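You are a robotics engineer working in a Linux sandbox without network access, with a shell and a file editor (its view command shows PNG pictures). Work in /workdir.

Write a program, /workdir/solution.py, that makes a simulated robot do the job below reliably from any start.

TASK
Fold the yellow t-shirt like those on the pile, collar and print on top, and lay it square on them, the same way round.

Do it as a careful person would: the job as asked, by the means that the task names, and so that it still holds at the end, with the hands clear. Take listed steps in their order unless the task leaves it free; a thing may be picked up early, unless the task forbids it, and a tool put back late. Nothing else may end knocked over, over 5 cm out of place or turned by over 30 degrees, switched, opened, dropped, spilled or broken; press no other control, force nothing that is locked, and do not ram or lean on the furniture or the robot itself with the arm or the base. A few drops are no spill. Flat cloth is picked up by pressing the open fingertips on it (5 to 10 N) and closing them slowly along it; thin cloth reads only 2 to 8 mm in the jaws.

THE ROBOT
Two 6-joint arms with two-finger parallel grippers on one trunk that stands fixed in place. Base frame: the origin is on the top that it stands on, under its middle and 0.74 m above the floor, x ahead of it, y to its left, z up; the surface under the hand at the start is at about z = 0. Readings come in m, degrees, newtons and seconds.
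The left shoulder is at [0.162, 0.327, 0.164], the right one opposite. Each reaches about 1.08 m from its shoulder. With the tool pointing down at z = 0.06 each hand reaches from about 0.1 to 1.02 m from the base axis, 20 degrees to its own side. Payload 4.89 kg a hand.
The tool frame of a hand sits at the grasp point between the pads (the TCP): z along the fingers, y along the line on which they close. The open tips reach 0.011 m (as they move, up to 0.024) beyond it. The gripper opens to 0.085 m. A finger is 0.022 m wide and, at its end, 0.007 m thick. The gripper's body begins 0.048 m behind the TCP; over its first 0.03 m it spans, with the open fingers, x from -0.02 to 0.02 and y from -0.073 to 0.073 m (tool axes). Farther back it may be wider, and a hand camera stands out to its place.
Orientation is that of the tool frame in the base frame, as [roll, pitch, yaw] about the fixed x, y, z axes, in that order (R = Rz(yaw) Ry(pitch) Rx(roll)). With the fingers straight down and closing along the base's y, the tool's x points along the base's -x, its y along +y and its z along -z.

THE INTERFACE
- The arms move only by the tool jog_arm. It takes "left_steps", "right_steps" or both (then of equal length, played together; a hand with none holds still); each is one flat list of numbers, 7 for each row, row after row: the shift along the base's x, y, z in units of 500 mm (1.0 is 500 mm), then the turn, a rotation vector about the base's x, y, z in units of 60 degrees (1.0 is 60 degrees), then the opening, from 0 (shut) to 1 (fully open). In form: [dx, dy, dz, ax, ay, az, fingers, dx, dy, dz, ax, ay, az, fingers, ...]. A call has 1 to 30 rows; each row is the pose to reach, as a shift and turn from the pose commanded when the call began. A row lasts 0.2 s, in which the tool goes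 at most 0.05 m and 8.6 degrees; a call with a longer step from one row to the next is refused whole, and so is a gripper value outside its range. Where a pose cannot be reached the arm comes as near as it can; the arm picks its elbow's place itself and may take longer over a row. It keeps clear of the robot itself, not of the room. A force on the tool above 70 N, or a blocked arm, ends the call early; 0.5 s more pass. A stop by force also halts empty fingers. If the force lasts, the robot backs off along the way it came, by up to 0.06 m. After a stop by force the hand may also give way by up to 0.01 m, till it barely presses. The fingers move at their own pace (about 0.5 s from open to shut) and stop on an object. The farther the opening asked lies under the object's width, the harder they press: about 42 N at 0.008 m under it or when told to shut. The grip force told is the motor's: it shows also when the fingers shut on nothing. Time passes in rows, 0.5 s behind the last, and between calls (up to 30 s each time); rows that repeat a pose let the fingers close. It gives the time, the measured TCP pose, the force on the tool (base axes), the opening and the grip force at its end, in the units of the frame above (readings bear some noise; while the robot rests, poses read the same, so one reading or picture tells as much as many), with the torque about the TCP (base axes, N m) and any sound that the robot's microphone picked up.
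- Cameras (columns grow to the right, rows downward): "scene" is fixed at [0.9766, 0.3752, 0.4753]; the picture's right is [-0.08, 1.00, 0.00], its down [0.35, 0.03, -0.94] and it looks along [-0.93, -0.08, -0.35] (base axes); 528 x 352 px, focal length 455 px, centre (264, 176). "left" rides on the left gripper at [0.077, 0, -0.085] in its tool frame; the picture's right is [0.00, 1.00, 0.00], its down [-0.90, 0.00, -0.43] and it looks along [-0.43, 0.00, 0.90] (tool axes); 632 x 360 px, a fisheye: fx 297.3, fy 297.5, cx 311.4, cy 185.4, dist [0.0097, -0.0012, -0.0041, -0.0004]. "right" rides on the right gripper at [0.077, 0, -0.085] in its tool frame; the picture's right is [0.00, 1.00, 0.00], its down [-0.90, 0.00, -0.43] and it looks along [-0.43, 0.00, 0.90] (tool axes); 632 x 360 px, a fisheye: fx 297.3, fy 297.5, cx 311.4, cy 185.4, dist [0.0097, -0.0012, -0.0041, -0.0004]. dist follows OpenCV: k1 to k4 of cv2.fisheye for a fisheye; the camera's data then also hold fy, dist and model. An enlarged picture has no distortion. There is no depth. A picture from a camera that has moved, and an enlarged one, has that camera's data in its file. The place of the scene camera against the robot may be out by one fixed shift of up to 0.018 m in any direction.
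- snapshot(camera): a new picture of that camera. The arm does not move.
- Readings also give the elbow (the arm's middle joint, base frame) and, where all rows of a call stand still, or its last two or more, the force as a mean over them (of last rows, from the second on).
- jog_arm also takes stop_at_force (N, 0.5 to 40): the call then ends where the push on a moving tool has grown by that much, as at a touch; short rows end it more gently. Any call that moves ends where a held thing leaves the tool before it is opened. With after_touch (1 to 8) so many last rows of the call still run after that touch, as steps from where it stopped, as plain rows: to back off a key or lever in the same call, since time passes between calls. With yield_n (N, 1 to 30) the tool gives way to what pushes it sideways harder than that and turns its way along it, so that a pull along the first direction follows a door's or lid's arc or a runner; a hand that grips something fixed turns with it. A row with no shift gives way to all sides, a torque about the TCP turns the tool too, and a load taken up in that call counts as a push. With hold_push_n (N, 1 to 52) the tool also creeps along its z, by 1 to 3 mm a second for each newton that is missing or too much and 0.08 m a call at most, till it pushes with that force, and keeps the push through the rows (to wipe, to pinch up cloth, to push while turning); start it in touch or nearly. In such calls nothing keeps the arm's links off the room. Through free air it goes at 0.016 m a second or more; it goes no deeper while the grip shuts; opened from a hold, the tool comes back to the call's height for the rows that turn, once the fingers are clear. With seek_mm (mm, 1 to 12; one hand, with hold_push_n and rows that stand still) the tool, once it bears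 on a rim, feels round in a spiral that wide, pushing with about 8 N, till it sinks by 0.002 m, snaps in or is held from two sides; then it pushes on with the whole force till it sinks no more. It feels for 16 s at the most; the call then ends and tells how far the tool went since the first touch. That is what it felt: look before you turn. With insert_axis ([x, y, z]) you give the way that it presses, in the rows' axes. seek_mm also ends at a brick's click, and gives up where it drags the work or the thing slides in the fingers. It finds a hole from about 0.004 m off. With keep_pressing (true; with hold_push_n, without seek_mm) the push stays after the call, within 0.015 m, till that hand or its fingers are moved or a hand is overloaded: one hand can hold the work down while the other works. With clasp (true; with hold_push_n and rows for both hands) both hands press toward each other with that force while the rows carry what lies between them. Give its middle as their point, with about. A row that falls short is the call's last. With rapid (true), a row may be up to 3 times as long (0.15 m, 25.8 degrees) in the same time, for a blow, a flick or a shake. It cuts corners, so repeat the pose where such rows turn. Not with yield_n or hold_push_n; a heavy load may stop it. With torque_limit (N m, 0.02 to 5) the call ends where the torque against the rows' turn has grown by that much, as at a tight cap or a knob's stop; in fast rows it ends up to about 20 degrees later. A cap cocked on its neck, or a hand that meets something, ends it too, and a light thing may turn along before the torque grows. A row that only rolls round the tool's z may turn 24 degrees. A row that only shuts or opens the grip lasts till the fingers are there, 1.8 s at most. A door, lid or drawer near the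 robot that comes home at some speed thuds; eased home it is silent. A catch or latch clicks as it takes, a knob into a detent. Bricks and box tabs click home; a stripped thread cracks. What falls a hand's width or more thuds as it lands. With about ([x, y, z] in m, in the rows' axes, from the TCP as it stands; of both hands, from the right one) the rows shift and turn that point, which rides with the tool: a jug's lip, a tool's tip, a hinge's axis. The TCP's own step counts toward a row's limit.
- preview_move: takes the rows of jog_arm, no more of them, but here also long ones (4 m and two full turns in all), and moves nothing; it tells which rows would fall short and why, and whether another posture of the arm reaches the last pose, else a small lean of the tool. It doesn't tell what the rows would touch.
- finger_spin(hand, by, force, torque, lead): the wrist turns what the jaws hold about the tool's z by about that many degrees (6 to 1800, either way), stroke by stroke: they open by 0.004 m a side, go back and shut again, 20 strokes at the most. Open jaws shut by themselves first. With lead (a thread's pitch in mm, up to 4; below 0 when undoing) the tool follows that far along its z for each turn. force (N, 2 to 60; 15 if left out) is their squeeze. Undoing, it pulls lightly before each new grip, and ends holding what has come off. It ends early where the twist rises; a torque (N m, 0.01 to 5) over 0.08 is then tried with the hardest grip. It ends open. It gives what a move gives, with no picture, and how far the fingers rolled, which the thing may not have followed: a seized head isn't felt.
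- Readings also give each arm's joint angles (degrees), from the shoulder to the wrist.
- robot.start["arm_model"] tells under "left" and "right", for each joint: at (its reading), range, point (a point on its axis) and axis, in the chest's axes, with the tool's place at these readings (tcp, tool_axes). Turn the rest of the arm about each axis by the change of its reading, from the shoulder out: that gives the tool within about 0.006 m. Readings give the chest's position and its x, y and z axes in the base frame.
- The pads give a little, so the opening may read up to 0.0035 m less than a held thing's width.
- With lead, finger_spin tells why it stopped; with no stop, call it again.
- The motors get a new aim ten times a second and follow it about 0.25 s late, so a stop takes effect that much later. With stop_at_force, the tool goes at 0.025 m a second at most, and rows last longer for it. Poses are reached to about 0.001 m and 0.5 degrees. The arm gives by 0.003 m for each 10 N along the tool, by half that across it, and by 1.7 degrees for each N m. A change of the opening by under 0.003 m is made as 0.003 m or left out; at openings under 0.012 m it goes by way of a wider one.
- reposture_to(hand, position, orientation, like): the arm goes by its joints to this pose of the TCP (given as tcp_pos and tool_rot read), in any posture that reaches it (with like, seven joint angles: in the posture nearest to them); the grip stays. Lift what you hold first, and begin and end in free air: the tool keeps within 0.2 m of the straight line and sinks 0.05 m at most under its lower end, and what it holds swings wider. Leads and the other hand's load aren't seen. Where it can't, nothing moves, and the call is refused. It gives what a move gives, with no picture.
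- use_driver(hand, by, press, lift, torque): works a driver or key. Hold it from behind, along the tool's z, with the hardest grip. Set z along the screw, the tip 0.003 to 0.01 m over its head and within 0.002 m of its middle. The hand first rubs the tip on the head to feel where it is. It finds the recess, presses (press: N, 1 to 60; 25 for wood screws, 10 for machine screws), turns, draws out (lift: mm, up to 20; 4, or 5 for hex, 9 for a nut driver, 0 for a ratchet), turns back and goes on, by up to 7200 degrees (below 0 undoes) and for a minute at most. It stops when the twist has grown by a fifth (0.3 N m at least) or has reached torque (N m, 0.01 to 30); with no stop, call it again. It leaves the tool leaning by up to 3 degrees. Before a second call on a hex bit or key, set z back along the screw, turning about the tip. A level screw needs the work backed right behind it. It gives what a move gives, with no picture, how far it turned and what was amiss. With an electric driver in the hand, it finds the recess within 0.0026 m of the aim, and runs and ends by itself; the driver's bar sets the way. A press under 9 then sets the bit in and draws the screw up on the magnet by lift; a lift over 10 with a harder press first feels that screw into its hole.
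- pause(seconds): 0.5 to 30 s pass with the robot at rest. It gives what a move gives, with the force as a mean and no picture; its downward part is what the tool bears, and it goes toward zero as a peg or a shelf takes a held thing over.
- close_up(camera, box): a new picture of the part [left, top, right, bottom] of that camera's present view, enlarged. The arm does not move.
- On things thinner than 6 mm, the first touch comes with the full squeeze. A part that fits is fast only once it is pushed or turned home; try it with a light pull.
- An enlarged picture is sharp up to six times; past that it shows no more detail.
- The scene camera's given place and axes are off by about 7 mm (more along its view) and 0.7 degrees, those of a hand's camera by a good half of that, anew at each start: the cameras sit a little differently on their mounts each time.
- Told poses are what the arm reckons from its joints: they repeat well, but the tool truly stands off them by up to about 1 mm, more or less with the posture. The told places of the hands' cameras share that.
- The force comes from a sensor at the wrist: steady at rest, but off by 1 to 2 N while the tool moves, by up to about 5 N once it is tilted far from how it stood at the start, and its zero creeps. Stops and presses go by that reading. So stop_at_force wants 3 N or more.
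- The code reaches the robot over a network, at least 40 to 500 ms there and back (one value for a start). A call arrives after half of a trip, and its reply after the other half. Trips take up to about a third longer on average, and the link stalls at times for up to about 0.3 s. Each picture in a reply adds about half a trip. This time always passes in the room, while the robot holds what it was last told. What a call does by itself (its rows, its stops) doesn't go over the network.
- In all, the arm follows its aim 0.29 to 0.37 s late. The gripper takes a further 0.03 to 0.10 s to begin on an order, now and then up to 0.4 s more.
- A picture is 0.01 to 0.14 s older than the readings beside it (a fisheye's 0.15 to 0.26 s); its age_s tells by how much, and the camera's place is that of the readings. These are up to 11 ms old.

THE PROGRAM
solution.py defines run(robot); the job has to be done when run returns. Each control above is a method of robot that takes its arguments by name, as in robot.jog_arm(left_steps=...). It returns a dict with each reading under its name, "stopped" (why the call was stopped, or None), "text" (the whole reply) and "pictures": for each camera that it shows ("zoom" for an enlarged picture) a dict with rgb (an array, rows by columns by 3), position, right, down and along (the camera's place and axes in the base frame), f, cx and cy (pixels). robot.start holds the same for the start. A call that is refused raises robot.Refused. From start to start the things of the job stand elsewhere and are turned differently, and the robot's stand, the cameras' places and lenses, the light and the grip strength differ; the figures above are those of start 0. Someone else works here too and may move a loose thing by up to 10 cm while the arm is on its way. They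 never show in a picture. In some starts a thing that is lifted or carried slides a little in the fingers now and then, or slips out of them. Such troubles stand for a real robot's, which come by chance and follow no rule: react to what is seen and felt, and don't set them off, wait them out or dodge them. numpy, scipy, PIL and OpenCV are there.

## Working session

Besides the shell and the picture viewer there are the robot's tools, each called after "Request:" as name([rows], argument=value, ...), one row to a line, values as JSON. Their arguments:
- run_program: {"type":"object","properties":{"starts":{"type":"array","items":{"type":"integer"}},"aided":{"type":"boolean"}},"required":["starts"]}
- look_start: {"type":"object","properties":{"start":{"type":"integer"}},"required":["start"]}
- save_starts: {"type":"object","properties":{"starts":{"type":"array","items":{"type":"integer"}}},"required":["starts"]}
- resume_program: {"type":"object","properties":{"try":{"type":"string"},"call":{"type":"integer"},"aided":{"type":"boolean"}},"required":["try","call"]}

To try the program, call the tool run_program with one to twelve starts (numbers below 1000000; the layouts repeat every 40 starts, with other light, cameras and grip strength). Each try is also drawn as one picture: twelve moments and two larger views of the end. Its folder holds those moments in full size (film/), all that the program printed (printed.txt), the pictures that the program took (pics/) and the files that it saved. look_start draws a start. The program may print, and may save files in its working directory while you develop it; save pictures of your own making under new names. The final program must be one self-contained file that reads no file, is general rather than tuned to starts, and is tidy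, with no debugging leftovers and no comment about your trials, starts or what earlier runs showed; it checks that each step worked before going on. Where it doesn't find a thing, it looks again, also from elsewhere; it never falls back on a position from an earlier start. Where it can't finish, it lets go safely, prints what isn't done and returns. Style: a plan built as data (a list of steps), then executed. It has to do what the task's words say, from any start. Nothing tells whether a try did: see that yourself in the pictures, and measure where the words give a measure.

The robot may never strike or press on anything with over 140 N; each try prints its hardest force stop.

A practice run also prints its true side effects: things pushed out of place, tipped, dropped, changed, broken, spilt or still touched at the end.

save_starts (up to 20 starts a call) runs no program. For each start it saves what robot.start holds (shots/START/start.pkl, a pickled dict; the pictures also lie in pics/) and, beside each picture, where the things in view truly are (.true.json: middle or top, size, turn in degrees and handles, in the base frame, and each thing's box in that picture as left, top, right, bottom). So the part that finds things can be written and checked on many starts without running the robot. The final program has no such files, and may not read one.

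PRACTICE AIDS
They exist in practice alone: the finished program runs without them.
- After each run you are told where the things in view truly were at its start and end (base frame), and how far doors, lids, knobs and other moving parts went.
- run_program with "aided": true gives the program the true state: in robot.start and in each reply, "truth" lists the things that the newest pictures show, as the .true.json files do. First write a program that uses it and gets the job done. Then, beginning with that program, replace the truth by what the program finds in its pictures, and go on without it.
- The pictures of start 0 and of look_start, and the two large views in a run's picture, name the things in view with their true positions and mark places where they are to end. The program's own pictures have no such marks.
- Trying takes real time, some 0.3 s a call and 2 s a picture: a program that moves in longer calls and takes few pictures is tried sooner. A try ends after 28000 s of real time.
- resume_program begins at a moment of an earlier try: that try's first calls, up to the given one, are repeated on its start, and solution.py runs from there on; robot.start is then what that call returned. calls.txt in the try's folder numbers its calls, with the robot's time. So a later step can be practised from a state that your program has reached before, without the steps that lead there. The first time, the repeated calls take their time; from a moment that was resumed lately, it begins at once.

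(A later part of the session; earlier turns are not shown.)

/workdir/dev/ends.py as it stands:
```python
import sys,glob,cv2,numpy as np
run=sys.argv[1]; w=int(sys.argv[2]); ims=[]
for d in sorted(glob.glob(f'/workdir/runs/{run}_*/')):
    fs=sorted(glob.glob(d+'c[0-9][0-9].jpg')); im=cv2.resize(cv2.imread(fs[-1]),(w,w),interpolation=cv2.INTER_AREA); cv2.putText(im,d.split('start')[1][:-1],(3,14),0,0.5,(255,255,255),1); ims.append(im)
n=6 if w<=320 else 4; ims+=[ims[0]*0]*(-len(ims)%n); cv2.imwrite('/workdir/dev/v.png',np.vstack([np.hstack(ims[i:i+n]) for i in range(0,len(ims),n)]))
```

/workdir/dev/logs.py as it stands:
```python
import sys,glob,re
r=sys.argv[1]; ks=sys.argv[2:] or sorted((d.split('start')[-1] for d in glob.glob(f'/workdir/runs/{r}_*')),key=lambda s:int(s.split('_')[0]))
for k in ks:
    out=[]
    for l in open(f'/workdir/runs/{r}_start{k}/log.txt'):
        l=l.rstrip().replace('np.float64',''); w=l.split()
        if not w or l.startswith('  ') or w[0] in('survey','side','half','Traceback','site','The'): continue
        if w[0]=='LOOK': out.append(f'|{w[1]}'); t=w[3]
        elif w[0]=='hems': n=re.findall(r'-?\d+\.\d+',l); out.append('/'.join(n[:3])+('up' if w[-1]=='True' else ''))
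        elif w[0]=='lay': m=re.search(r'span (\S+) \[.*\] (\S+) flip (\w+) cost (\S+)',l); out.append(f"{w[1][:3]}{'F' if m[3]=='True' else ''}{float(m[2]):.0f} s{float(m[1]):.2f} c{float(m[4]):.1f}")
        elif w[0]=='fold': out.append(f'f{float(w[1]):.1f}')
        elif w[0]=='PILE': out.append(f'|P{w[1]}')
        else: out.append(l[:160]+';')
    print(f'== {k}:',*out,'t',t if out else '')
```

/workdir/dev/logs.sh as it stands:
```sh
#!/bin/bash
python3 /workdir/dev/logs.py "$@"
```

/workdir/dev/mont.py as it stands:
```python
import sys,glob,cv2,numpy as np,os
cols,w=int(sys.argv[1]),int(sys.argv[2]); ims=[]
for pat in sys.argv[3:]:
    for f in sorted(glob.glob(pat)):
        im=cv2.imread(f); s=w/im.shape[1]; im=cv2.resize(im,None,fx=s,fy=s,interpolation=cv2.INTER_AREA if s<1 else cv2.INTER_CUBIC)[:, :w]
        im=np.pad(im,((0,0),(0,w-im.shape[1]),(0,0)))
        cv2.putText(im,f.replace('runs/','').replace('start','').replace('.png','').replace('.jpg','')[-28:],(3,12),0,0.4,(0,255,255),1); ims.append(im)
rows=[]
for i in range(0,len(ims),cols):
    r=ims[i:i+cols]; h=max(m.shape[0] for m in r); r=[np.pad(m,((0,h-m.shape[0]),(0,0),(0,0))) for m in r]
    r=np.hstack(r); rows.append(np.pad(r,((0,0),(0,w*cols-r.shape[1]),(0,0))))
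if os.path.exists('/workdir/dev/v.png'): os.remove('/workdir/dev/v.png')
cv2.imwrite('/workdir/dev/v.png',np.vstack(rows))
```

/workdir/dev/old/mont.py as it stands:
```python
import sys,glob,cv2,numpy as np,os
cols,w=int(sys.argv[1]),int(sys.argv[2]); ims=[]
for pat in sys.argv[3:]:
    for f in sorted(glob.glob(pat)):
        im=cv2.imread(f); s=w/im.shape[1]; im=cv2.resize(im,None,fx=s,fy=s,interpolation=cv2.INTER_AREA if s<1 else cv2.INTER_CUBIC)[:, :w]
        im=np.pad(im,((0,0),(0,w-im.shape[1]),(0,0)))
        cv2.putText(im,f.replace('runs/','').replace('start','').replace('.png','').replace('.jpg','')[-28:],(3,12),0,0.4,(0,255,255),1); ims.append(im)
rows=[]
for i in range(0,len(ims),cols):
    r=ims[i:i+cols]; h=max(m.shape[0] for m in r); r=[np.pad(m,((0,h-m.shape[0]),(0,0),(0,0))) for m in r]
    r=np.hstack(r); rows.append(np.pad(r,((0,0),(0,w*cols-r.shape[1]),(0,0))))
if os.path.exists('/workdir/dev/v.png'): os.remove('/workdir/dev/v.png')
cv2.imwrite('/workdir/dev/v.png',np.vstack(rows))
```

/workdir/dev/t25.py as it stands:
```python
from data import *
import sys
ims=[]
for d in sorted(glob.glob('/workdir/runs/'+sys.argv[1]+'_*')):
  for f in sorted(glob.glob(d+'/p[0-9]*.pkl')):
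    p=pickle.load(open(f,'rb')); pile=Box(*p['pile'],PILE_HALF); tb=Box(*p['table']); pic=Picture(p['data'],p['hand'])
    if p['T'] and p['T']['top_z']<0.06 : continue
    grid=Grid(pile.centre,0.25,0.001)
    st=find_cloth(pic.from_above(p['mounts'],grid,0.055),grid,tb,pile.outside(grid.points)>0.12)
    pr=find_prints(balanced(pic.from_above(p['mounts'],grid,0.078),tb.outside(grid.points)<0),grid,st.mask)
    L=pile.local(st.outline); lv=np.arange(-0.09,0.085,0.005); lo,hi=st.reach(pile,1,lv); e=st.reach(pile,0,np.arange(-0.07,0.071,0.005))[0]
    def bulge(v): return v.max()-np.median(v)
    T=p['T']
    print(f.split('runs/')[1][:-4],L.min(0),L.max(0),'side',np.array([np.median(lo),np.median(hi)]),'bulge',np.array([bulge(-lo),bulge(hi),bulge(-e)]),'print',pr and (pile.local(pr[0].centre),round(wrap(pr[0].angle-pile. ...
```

Request:
run_program(starts=[560,589,599,569,588,572,574,576,577,578,584,587], aided=true)

```text
start 560: the program ran to its end; ended at 214 s after 91 calls; force stops 0; side effects: none; picture: runs/036_start560/film.png
truly, at the start (base frame, m): yellow painting t-shirt middle [0.287, 0.199, 0.026], its own corners (two of the hem, then the upper outer ends) [[0.268, 0.201, 0.001], [0.316, 0.155, 0.001], [0.347, 0.127, 0.005], [0.203, 0.252, 0.001]], the middle of its top edge [0.319, 0.089, 0.001], 24% lying open; folded yellow t-shirt middle [0.354, 0.438, 0.031], turned 78.0 degrees; folded yellow t-shirt middle [0.358, 0.449, 0.01], turned 75.0 degrees
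truly, at the end (base frame, m): yellow painting t-shirt middle [0.366, 0.441, 0.057], its own corners (two of the hem, then the upper outer ends) [[0.275, 0.406, 0.044], [0.308, 0.51, 0.048], [0.355, 0.476, 0.05], [0.34, 0.423, 0.052]], the middle of its top edge [0.249, 0.475, 0.043], 28% lying open

start 589: the program ran to its end; ended at 406 s after 161 calls; force stops 0; side effects: none; picture: runs/036_start589/film.png
truly, at the start (base frame, m): yellow painting t-shirt middle [0.31, 0.043, 0.026], its own corners (two of the hem, then the upper outer ends) [[0.292, 0.035, 0.001], [0.357, 0.017, 0.001], [0.397, 0.007, 0.005], [0.211, 0.049, 0.001]], the middle of its top edge [0.39, -0.04, 0.001], 24% lying open; folded yellow t-shirt middle [0.315, 0.317, 0.031], turned 107.0 degrees; folded yellow t-shirt middle [0.313, 0.32, 0.01], turned 104.0 degrees
truly, at the end (base frame, m): yellow painting t-shirt middle [0.28, -0.177, 0.006], its own corners (two of the hem, then the upper outer ends) [[0.023, -0.221, 0.003], [0.088, -0.061, 0.02], [0.427, -0.193, 0.008], [0.309, -0.335, 0.001]], the middle of its top edge [0.475, -0.22, 0.002], 73% lying open; folded yellow t-shirt middle [0.315, 0.317, 0.031], turned 107.0 degrees; folded yellow t-shirt middle [0.313, 0.32, 0.01], turned 104.0 degrees

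start 599: the program ran to its end; ended at 226 s after 93 calls; force stops 0; side effects: none; picture: runs/036_start599/film.png
truly, at the start (base frame, m): yellow painting t-shirt middle [0.376, -0.117, 0.026], its own corners (two of the hem, then the upper outer ends) [[0.357, -0.113, 0.001], [0.399, -0.165, 0.001], [0.425, -0.198, 0.005], [0.3, -0.053, 0.001]], the middle of its top edge [0.392, -0.231, 0.001], 24% lying open; folded yellow t-shirt middle [0.293, 0.179, 0.031], turned 92.0 degrees; folded yellow t-shirt middle [0.294, 0.187, 0.01], turned 89.0 degrees
truly, at the end (base frame, m): yellow painting t-shirt middle [0.306, 0.181, 0.056], its own corners (two of the hem, then the upper outer ends) [[0.229, 0.157, 0.043], [0.233, 0.21, 0.044], [0.282, 0.229, 0.052], [0.305, 0.159, 0.05]], the middle of its top edge [0.187, 0.169, 0.043], 27% lying open

start 569: the program ran to its end; ended at 214 s after 85 calls; force stops 0; side effects: none; picture: runs/036_start569/film.png
truly, at the start (base frame, m): yellow painting t-shirt middle [0.204, 0.06, 0.026], its own corners (two of the hem, then the upper outer ends) [[0.223, 0.06, 0.001], [0.171, 0.101, 0.001], [0.138, 0.127, 0.005], [0.292, 0.015, 0.001]], the middle of its top edge [0.163, 0.167, 0.001], 24% lying open; folded yellow t-shirt middle [0.267, -0.203, 0.031], turned -93.0 degrees; folded yellow t-shirt middle [0.265, -0.214, 0.01], turned -95.0 degrees
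truly, at the end (base frame, m): yellow painting t-shirt middle [0.25, -0.208, 0.059], its own corners (two of the hem, then the upper outer ends) [[0.321, -0.174, 0.043], [0.304, -0.285, 0.045], [0.252, -0.262, 0.053], [0.291, -0.231, 0.052]], the middle of its top edge [0.373, -0.208, 0.043], 29% lying open

start 588: the program ran to its end; ended at 226 s after 95 calls; force stops 0; side effects: none; picture: runs/036_start588/film.png
truly, at the start (base frame, m): yellow painting t-shirt middle [0.346, -0.072, 0.026], its own corners (two of the hem, then the upper outer ends) [[0.327, -0.067, 0.001], [0.366, -0.122, 0.001], [0.39, -0.156, 0.005], [0.274, -0.004, 0.001]], the middle of its top edge [0.355, -0.187, 0.001], 24% lying open; folded yellow t-shirt middle [0.322, 0.136, 0.031], turned 81.0 degrees; folded yellow t-shirt middle [0.325, 0.15, 0.01], turned 79.0 degrees
truly, at the end (base frame, m): yellow painting t-shirt middle [0.343, 0.128, 0.057], its own corners (two of the hem, then the upper outer ends) [[0.243, 0.101, 0.043], [0.276, 0.206, 0.045], [0.323, 0.163, 0.049], [0.351, 0.085, 0.05]], the middle of its top edge [0.229, 0.135, 0.046], 26% lying open

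start 572: the program ran to its end; ended at 312 s after 108 calls; force stops 0; side effects: none; picture: runs/036_start572/film.png
truly, at the start (base frame, m): yellow painting t-shirt middle [0.347, 0.001, 0.026], its own corners (two of the hem, then the upper outer ends) [[0.328, 0.0, 0.001], [0.382, -0.039, 0.001], [0.416, -0.064, 0.005], [0.258, 0.043, 0.001]], the middle of its top edge [0.392, -0.105, 0.001], 24% lying open; folded yellow t-shirt middle [0.38, 0.265, 0.031], turned 123.0 degrees; folded yellow t-shirt middle [0.377, 0.276, 0.01], turned 120.0 degrees
truly, at the end (base frame, m): yellow painting t-shirt middle [0.396, 0.276, 0.057], its own corners (two of the hem, then the upper outer ends) [[0.357, 0.208, 0.047], [0.32, 0.269, 0.043], [0.336, 0.25, 0.07], [0.398, 0.229, 0.051]], the middle of its top edge [0.3, 0.2, 0.043], 29% lying open

start 574: the program ran to its end; ended at 215 s after 90 calls; force stops 0; side effects: none; picture: runs/036_start574/film.png
truly, at the start (base frame, m): yellow painting t-shirt middle [0.403, 0.06, 0.026], its own corners (two of the hem, then the upper outer ends) [[0.384, 0.058, 0.001], [0.441, 0.022, 0.001], [0.477, 0.0, 0.005], [0.311, 0.095, 0.001]], the middle of its top edge [0.457, -0.042, 0.001], 24% lying open; folded yellow t-shirt middle [0.336, 0.268, 0.031], turned 58.0 degrees; folded yellow t-shirt middle [0.343, 0.27, 0.01], turned 56.0 degrees
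truly, at the end (base frame, m): yellow painting t-shirt middle [0.355, 0.26, 0.058], its own corners (two of the hem, then the upper outer ends) [[0.281, 0.265, 0.047], [0.334, 0.334, 0.049], [0.36, 0.332, 0.057], [0.335, 0.256, 0.047]], the middle of its top edge [0.252, 0.32, 0.044], 28% lying open

start 576: the program ran to its end; ended at 230 s after 94 calls; force stops 0; side effects: none; picture: runs/036_start576/film.png
truly, at the start (base frame, m): yellow painting t-shirt middle [0.309, -0.048, 0.026], its own corners (two of the hem, then the upper outer ends) [[0.292, -0.041, 0.001], [0.322, -0.1, 0.001], [0.342, -0.138, 0.005], [0.247, 0.029, 0.001]], the middle of its top edge [0.302, -0.163, 0.001], 24% lying open; folded yellow t-shirt middle [0.419, 0.251, 0.031], turned 101.0 degrees; folded yellow t-shirt middle [0.417, 0.253, 0.01], turned 98.0 degrees
truly, at the end (base frame, m): yellow painting t-shirt middle [0.431, 0.255, 0.057], its own corners (two of the hem, then the upper outer ends) [[0.359, 0.184, 0.047], [0.354, 0.276, 0.046], [0.398, 0.255, 0.069], [0.437, 0.238, 0.047]], the middle of its top edge [0.316, 0.232, 0.043], 28% lying open

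start 577: the program ran to its end; ended at 207 s after 87 calls; force stops 0; side effects: none; picture: runs/036_start577/film.png
truly, at the start (base frame, m): yellow painting t-shirt middle [0.44, 0.002, 0.026], its own corners (two of the hem, then the upper outer ends) [[0.422, -0.006, 0.001], [0.487, -0.024, 0.001], [0.528, -0.034, 0.005], [0.341, 0.008, 0.001]], the middle of its top edge [0.52, -0.08, 0.001], 24% lying open; folded yellow t-shirt middle [0.384, 0.313, 0.031], turned 116.0 degrees; folded yellow t-shirt middle [0.382, 0.323, 0.01], turned 113.0 degrees
truly, at the end (base frame, m): yellow painting t-shirt middle [0.396, 0.315, 0.056], its own corners (two of the hem, then the upper outer ends) [[0.342, 0.252, 0.049], [0.316, 0.328, 0.046], [0.364, 0.347, 0.051], [0.388, 0.284, 0.05]], the middle of its top edge [0.281, 0.257, 0.042], 28% lying open

start 578: the program ran to its end; ended at 253 s after 91 calls; force stops 0; side effects: none; picture: runs/036_start578/film.png
truly, at the start (base frame, m): yellow painting t-shirt middle [0.319, -0.048, 0.026], its own corners (two of the hem, then the upper outer ends) [[0.301, -0.048, 0.001], [0.353, -0.089, 0.001], [0.387, -0.115, 0.005], [0.231, -0.003, 0.001]], the middle of its top edge [0.362, -0.154, 0.001], 24% lying open; folded yellow t-shirt middle [0.377, 0.288, 0.031], turned 118.0 degrees; folded yellow t-shirt middle [0.374, 0.299, 0.01], turned 115.0 degrees
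truly, at the end (base frame, m): yellow painting t-shirt middle [0.386, 0.296, 0.057], its own corners (two of the hem, then the upper outer ends) [[0.34, 0.201, 0.046], [0.29, 0.303, 0.043], [0.345, 0.317, 0.05], [0.389, 0.259, 0.05]], the middle of its top edge [0.287, 0.247, 0.043], 28% lying open

start 584: the program ran to its end; ended at 405 s after 156 calls; force stops 0; side effects: none; picture: runs/036_start584/film.png
truly, at the start (base frame, m): yellow painting t-shirt middle [0.319, -0.024, 0.026], its own corners (two of the hem, then the upper outer ends) [[0.301, -0.019, 0.001], [0.34, -0.073, 0.001], [0.366, -0.106, 0.005], [0.246, 0.043, 0.001]], the middle of its top edge [0.331, -0.138, 0.001], 24% lying open
truly, at the end (base frame, m): yellow painting t-shirt middle [0.194, -0.172, 0.014], its own corners (two of the hem, then the upper outer ends) [[0.286, -0.108, 0.014], [0.128, 0.012, 0.008], [0.157, -0.197, 0.001], [0.332, -0.263, 0.01]], the middle of its top edge [0.214, -0.245, 0.002], 52% lying open

start 587: the program ran to its end; ended at 274 s after 109 calls; force stops 0; side effects: none; picture: runs/036_start587/film.png
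truly, at the start (base frame, m): yellow painting t-shirt middle [0.331, 0.067, 0.026], its own corners (two of the hem, then the upper outer ends) [[0.312, 0.065, 0.001], [0.369, 0.029, 0.001], [0.405, 0.008, 0.005], [0.238, 0.101, 0.001]], the middle of its top edge [0.385, -0.035, 0.001], 24% lying open; folded yellow t-shirt middle [0.303, 0.305, 0.031], turned 75.0 degrees; folded yellow t-shirt middle [0.308, 0.313, 0.01], turned 72.0 degrees
truly, at the end (base frame, m): yellow painting t-shirt middle [0.316, 0.306, 0.057], its own corners (two of the hem, then the upper outer ends) [[0.231, 0.299, 0.046], [0.277, 0.361, 0.053], [0.292, 0.353, 0.066], [0.297, 0.301, 0.05]], the middle of its top edge [0.204, 0.325, 0.044], 29% lying open
```

```bash
cd /workdir; for d in runs/036_*; do echo "== $d $(grep -c '^lay' $d/log.txt) lays"; grep -E "BLOCKED|Could not|SHORT|Error|^inspect|Not done" $d/log.txt | cut -c1-200; done; cd dev; python3 t25.py 036 | sed 's/array//g;s/np.float64//g'; python3 ends.py 036 400
```

```text
== runs/036_start560 4 lays
inspect [0.005 0.011] [0.005 0.002] [ 0.015 -0.009] -4.542
== runs/036_start569 4 lays
inspect [0.009 0.015] [0.004 0.003] [0.013 0.007] 0.514
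== runs/036_start572 5 lays
inspect [0.01  0.003] [0.004 0.003] [0.011 0.008] 2.991
== runs/036_start574 4 lays
inspect [0.009 0.006] [0.002 0.004] [0.012 0.007] 3.49
== runs/036_start576 4 lays
inspect [0.004 0.004] [0.004 0.003] [0.013 0.003] 0.585
== runs/036_start577 4 lays
inspect [0.012 0.002] [0.004 0.005] [0.021 0.004] 1.209
== runs/036_start578 4 lays
inspect [0.001 0.004] [0.008 0.005] [ 0.011 -0.015] 4.094
== runs/036_start584 9 lays
BLOCKED a grip lost the cloth
inspect [0.001 0.008] [0.003 0.003] [ 0.029 -0.026] -3.566
Could not check that it lies square: the print is off the middle of the pile.
    if r['time_s']>CAP and min(r['left_tcp_pos'][2],r['right_tcp_pos'][2])>0.3 and min(r['left_gripper_width'],r['right_gripper_width'])>0.07: raise RuntimeError('time cap')
RuntimeError: time cap
== runs/036_start587 6 lays
inspect [0.012 0.006] [0.001 0.002] [0.015 0.017] 3.322
== runs/036_start588 4 lays
inspect [0.006 0.006] [0.003 0.003] [0.001 0.021] 6.142
== runs/036_start589 11 lays
Could not fold its hem up to its collar: the hands cannot get to where they are needed.
    if r['time_s']>CAP and min(r['left_tcp_pos'][2],r['right_tcp_pos'][2])>0.3 and min(r['left_gripper_width'],r['right_gripper_width'])>0.07: raise RuntimeError('time cap')
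RuntimeError: time cap
== runs/036_start599 4 lays
inspect [0.01  0.004] [0.005 0.003] [0.014 0.009] -0.242
036_start560/p10 [-0.117 -0.106] [0.119 0.089] side [-0.101  0.087] bulge [0.005 0.002 0.002] print (([ 0.015, -0.009]), (-4.5)) hem [ 0.073  0.048  0.061 -0.06 ] neck [ 0.112 -0.015]
036_start569/p10 [-0.123 -0.109] [0.119 0.095] side [-0.105  0.091] bulge [0.004 0.003 0.006] print (([0.013, 0.007]), (0.5)) hem [ 0.054  0.03   0.04  -0.082] neck [ 0.107 -0.003]
036_start572/p11 [-0.124 -0.094] [0.117 0.098] side [-0.09   0.094] bulge [0.004 0.003 0.001] print (([0.011, 0.008]), (3.0)) hem [ 0.051  0.035  0.047 -0.036] neck [0.103 0.01 ]
036_start574/p10 [-0.123 -0.094] [0.118 0.101] side [-0.092  0.097] bulge [0.002 0.004 0.002] print (([0.012, 0.007]), (3.5)) hem [ 0.047  0.031  0.038 -0.056] neck [ 0.101 -0.001]
036_start576/p10 [-0.118 -0.099] [0.119 0.092] side [-0.095  0.089] bulge [0.004 0.003 0.001] print (([0.013, 0.003]), (0.6)) hem [ 0.073  0.053  0.06  -0.038] neck [ 0.106 -0.003]
036_start577/p10 [-0.116 -0.088] [0.127 0.097] side [-0.084  0.092] bulge [0.004 0.005 0.002] print (([0.021, 0.004]), (1.2)) hem [ 0.065  0.036  0.055 -0.044] neck [0.117 0.005]
036_start578/p10 [-0.116 -0.099] [0.112 0.097] side [-0.091  0.092] bulge [0.008 0.005 0.002] print (([ 0.011, -0.015]), (4.1)) hem [ 0.074  0.06   0.069 -0.054] neck [ 0.099 -0.006]
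036_start584/p13 [-0.116 -0.103] [0.114 0.094] side [-0.1    0.091] bulge [0.003 0.003 0.002] print (([ 0.029, -0.026]), (-3.6)) hem [ 0.054  0.053  0.063 -0.071] neck [ 0.106 -0.023]
036_start587/p12 [-0.116 -0.097] [0.126 0.101] side [-0.096  0.098] bulge [0.001 0.002 0.002] print (([0.015, 0.017]), (3.3)) hem [ 0.07   0.027  0.042 -0.045] neck [0.103 0.009]
036_start588/p10 [-0.12  -0.087] [0.109 0.101] side [-0.084  0.098] bulge [0.003 0.003 0.002] print (([0.001, 0.021]), (6.1)) hem [ 0.077  0.05   0.06  -0.059] neck [0.096 0.018]
036_start599/p10 [-0.115 -0.098] [0.124 0.093] side [-0.093  0.09 ] bulge [0.005 0.003 0.003] print (([0.014, 0.009]), (-0.2)) hem [ 0.067  0.02   0.06  -0.033] neck [0.108 0.006]
```

View /workdir/dev/v.png

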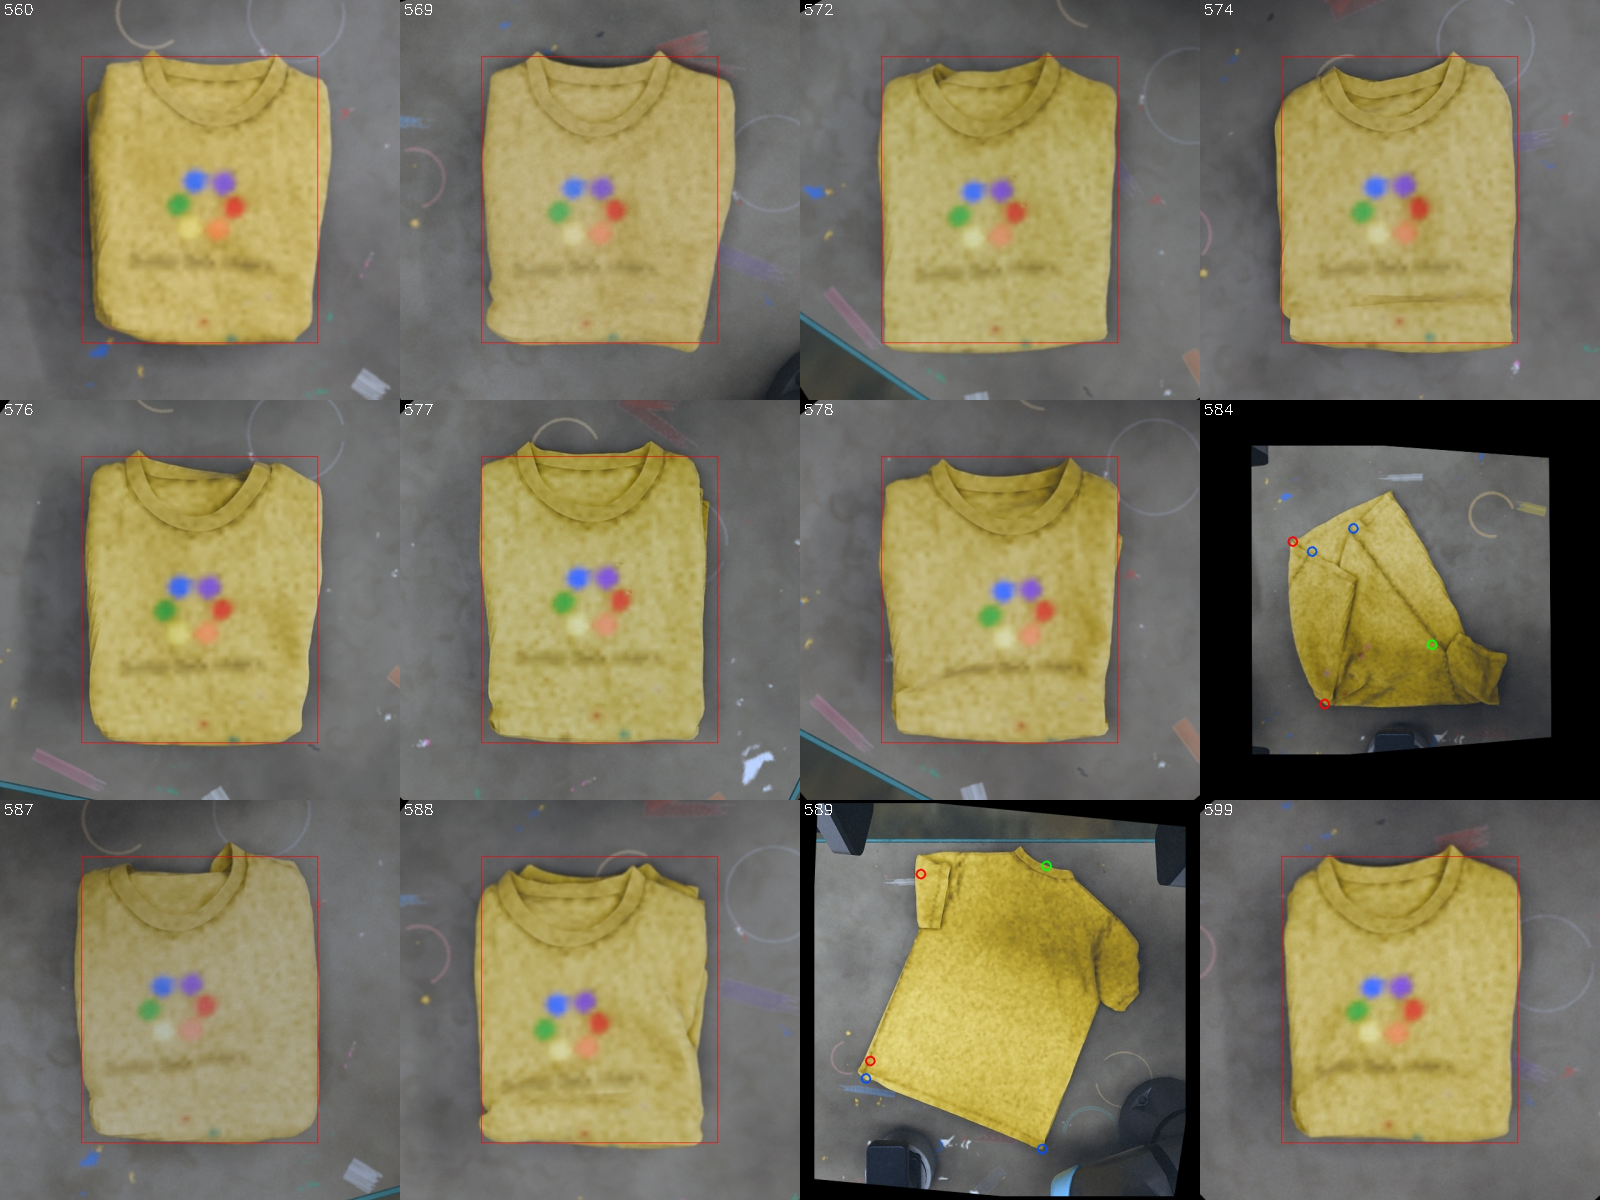

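```bash
cd /workdir; bash dev/logs.sh 036 589 584 | cut -c1-170 | sed 's/np.float64//g' | head -90; python3 dev/mont.py 7 260 'runs/036_start589/c0[1-9].jpg' 'runs/036_start589/c1[0-2].jpg' 'runs/036_start584/c0[3-9].jpg' 'runs/036_start584/c1[0-3].jpg'
```

```text
== 589: |1 0.19/0.07/0.19 unr-8 s0.30 c2.8 |2 0.86/0.81/0.249 opeF-22 s0.26 c2.5 |3 0.93/1.21/0.284up unt-98 s0.32 c3.1 |4 0.9/1.13/0.309up folF-22 s0.29 c2.7 |5 0.9/1.0/
== 584: |1 0.19/0.06/0.188 unr0 s0.30 c1.8 |2 0.76/0.67/0.246 opeF-22 s0.28 c1.6 |3 0.9/1.2/0.295up BLOCKED a grip lost the cloth; |4 0.22/0.13/0.205 unrF-30 s0.41 c1.3 |
```

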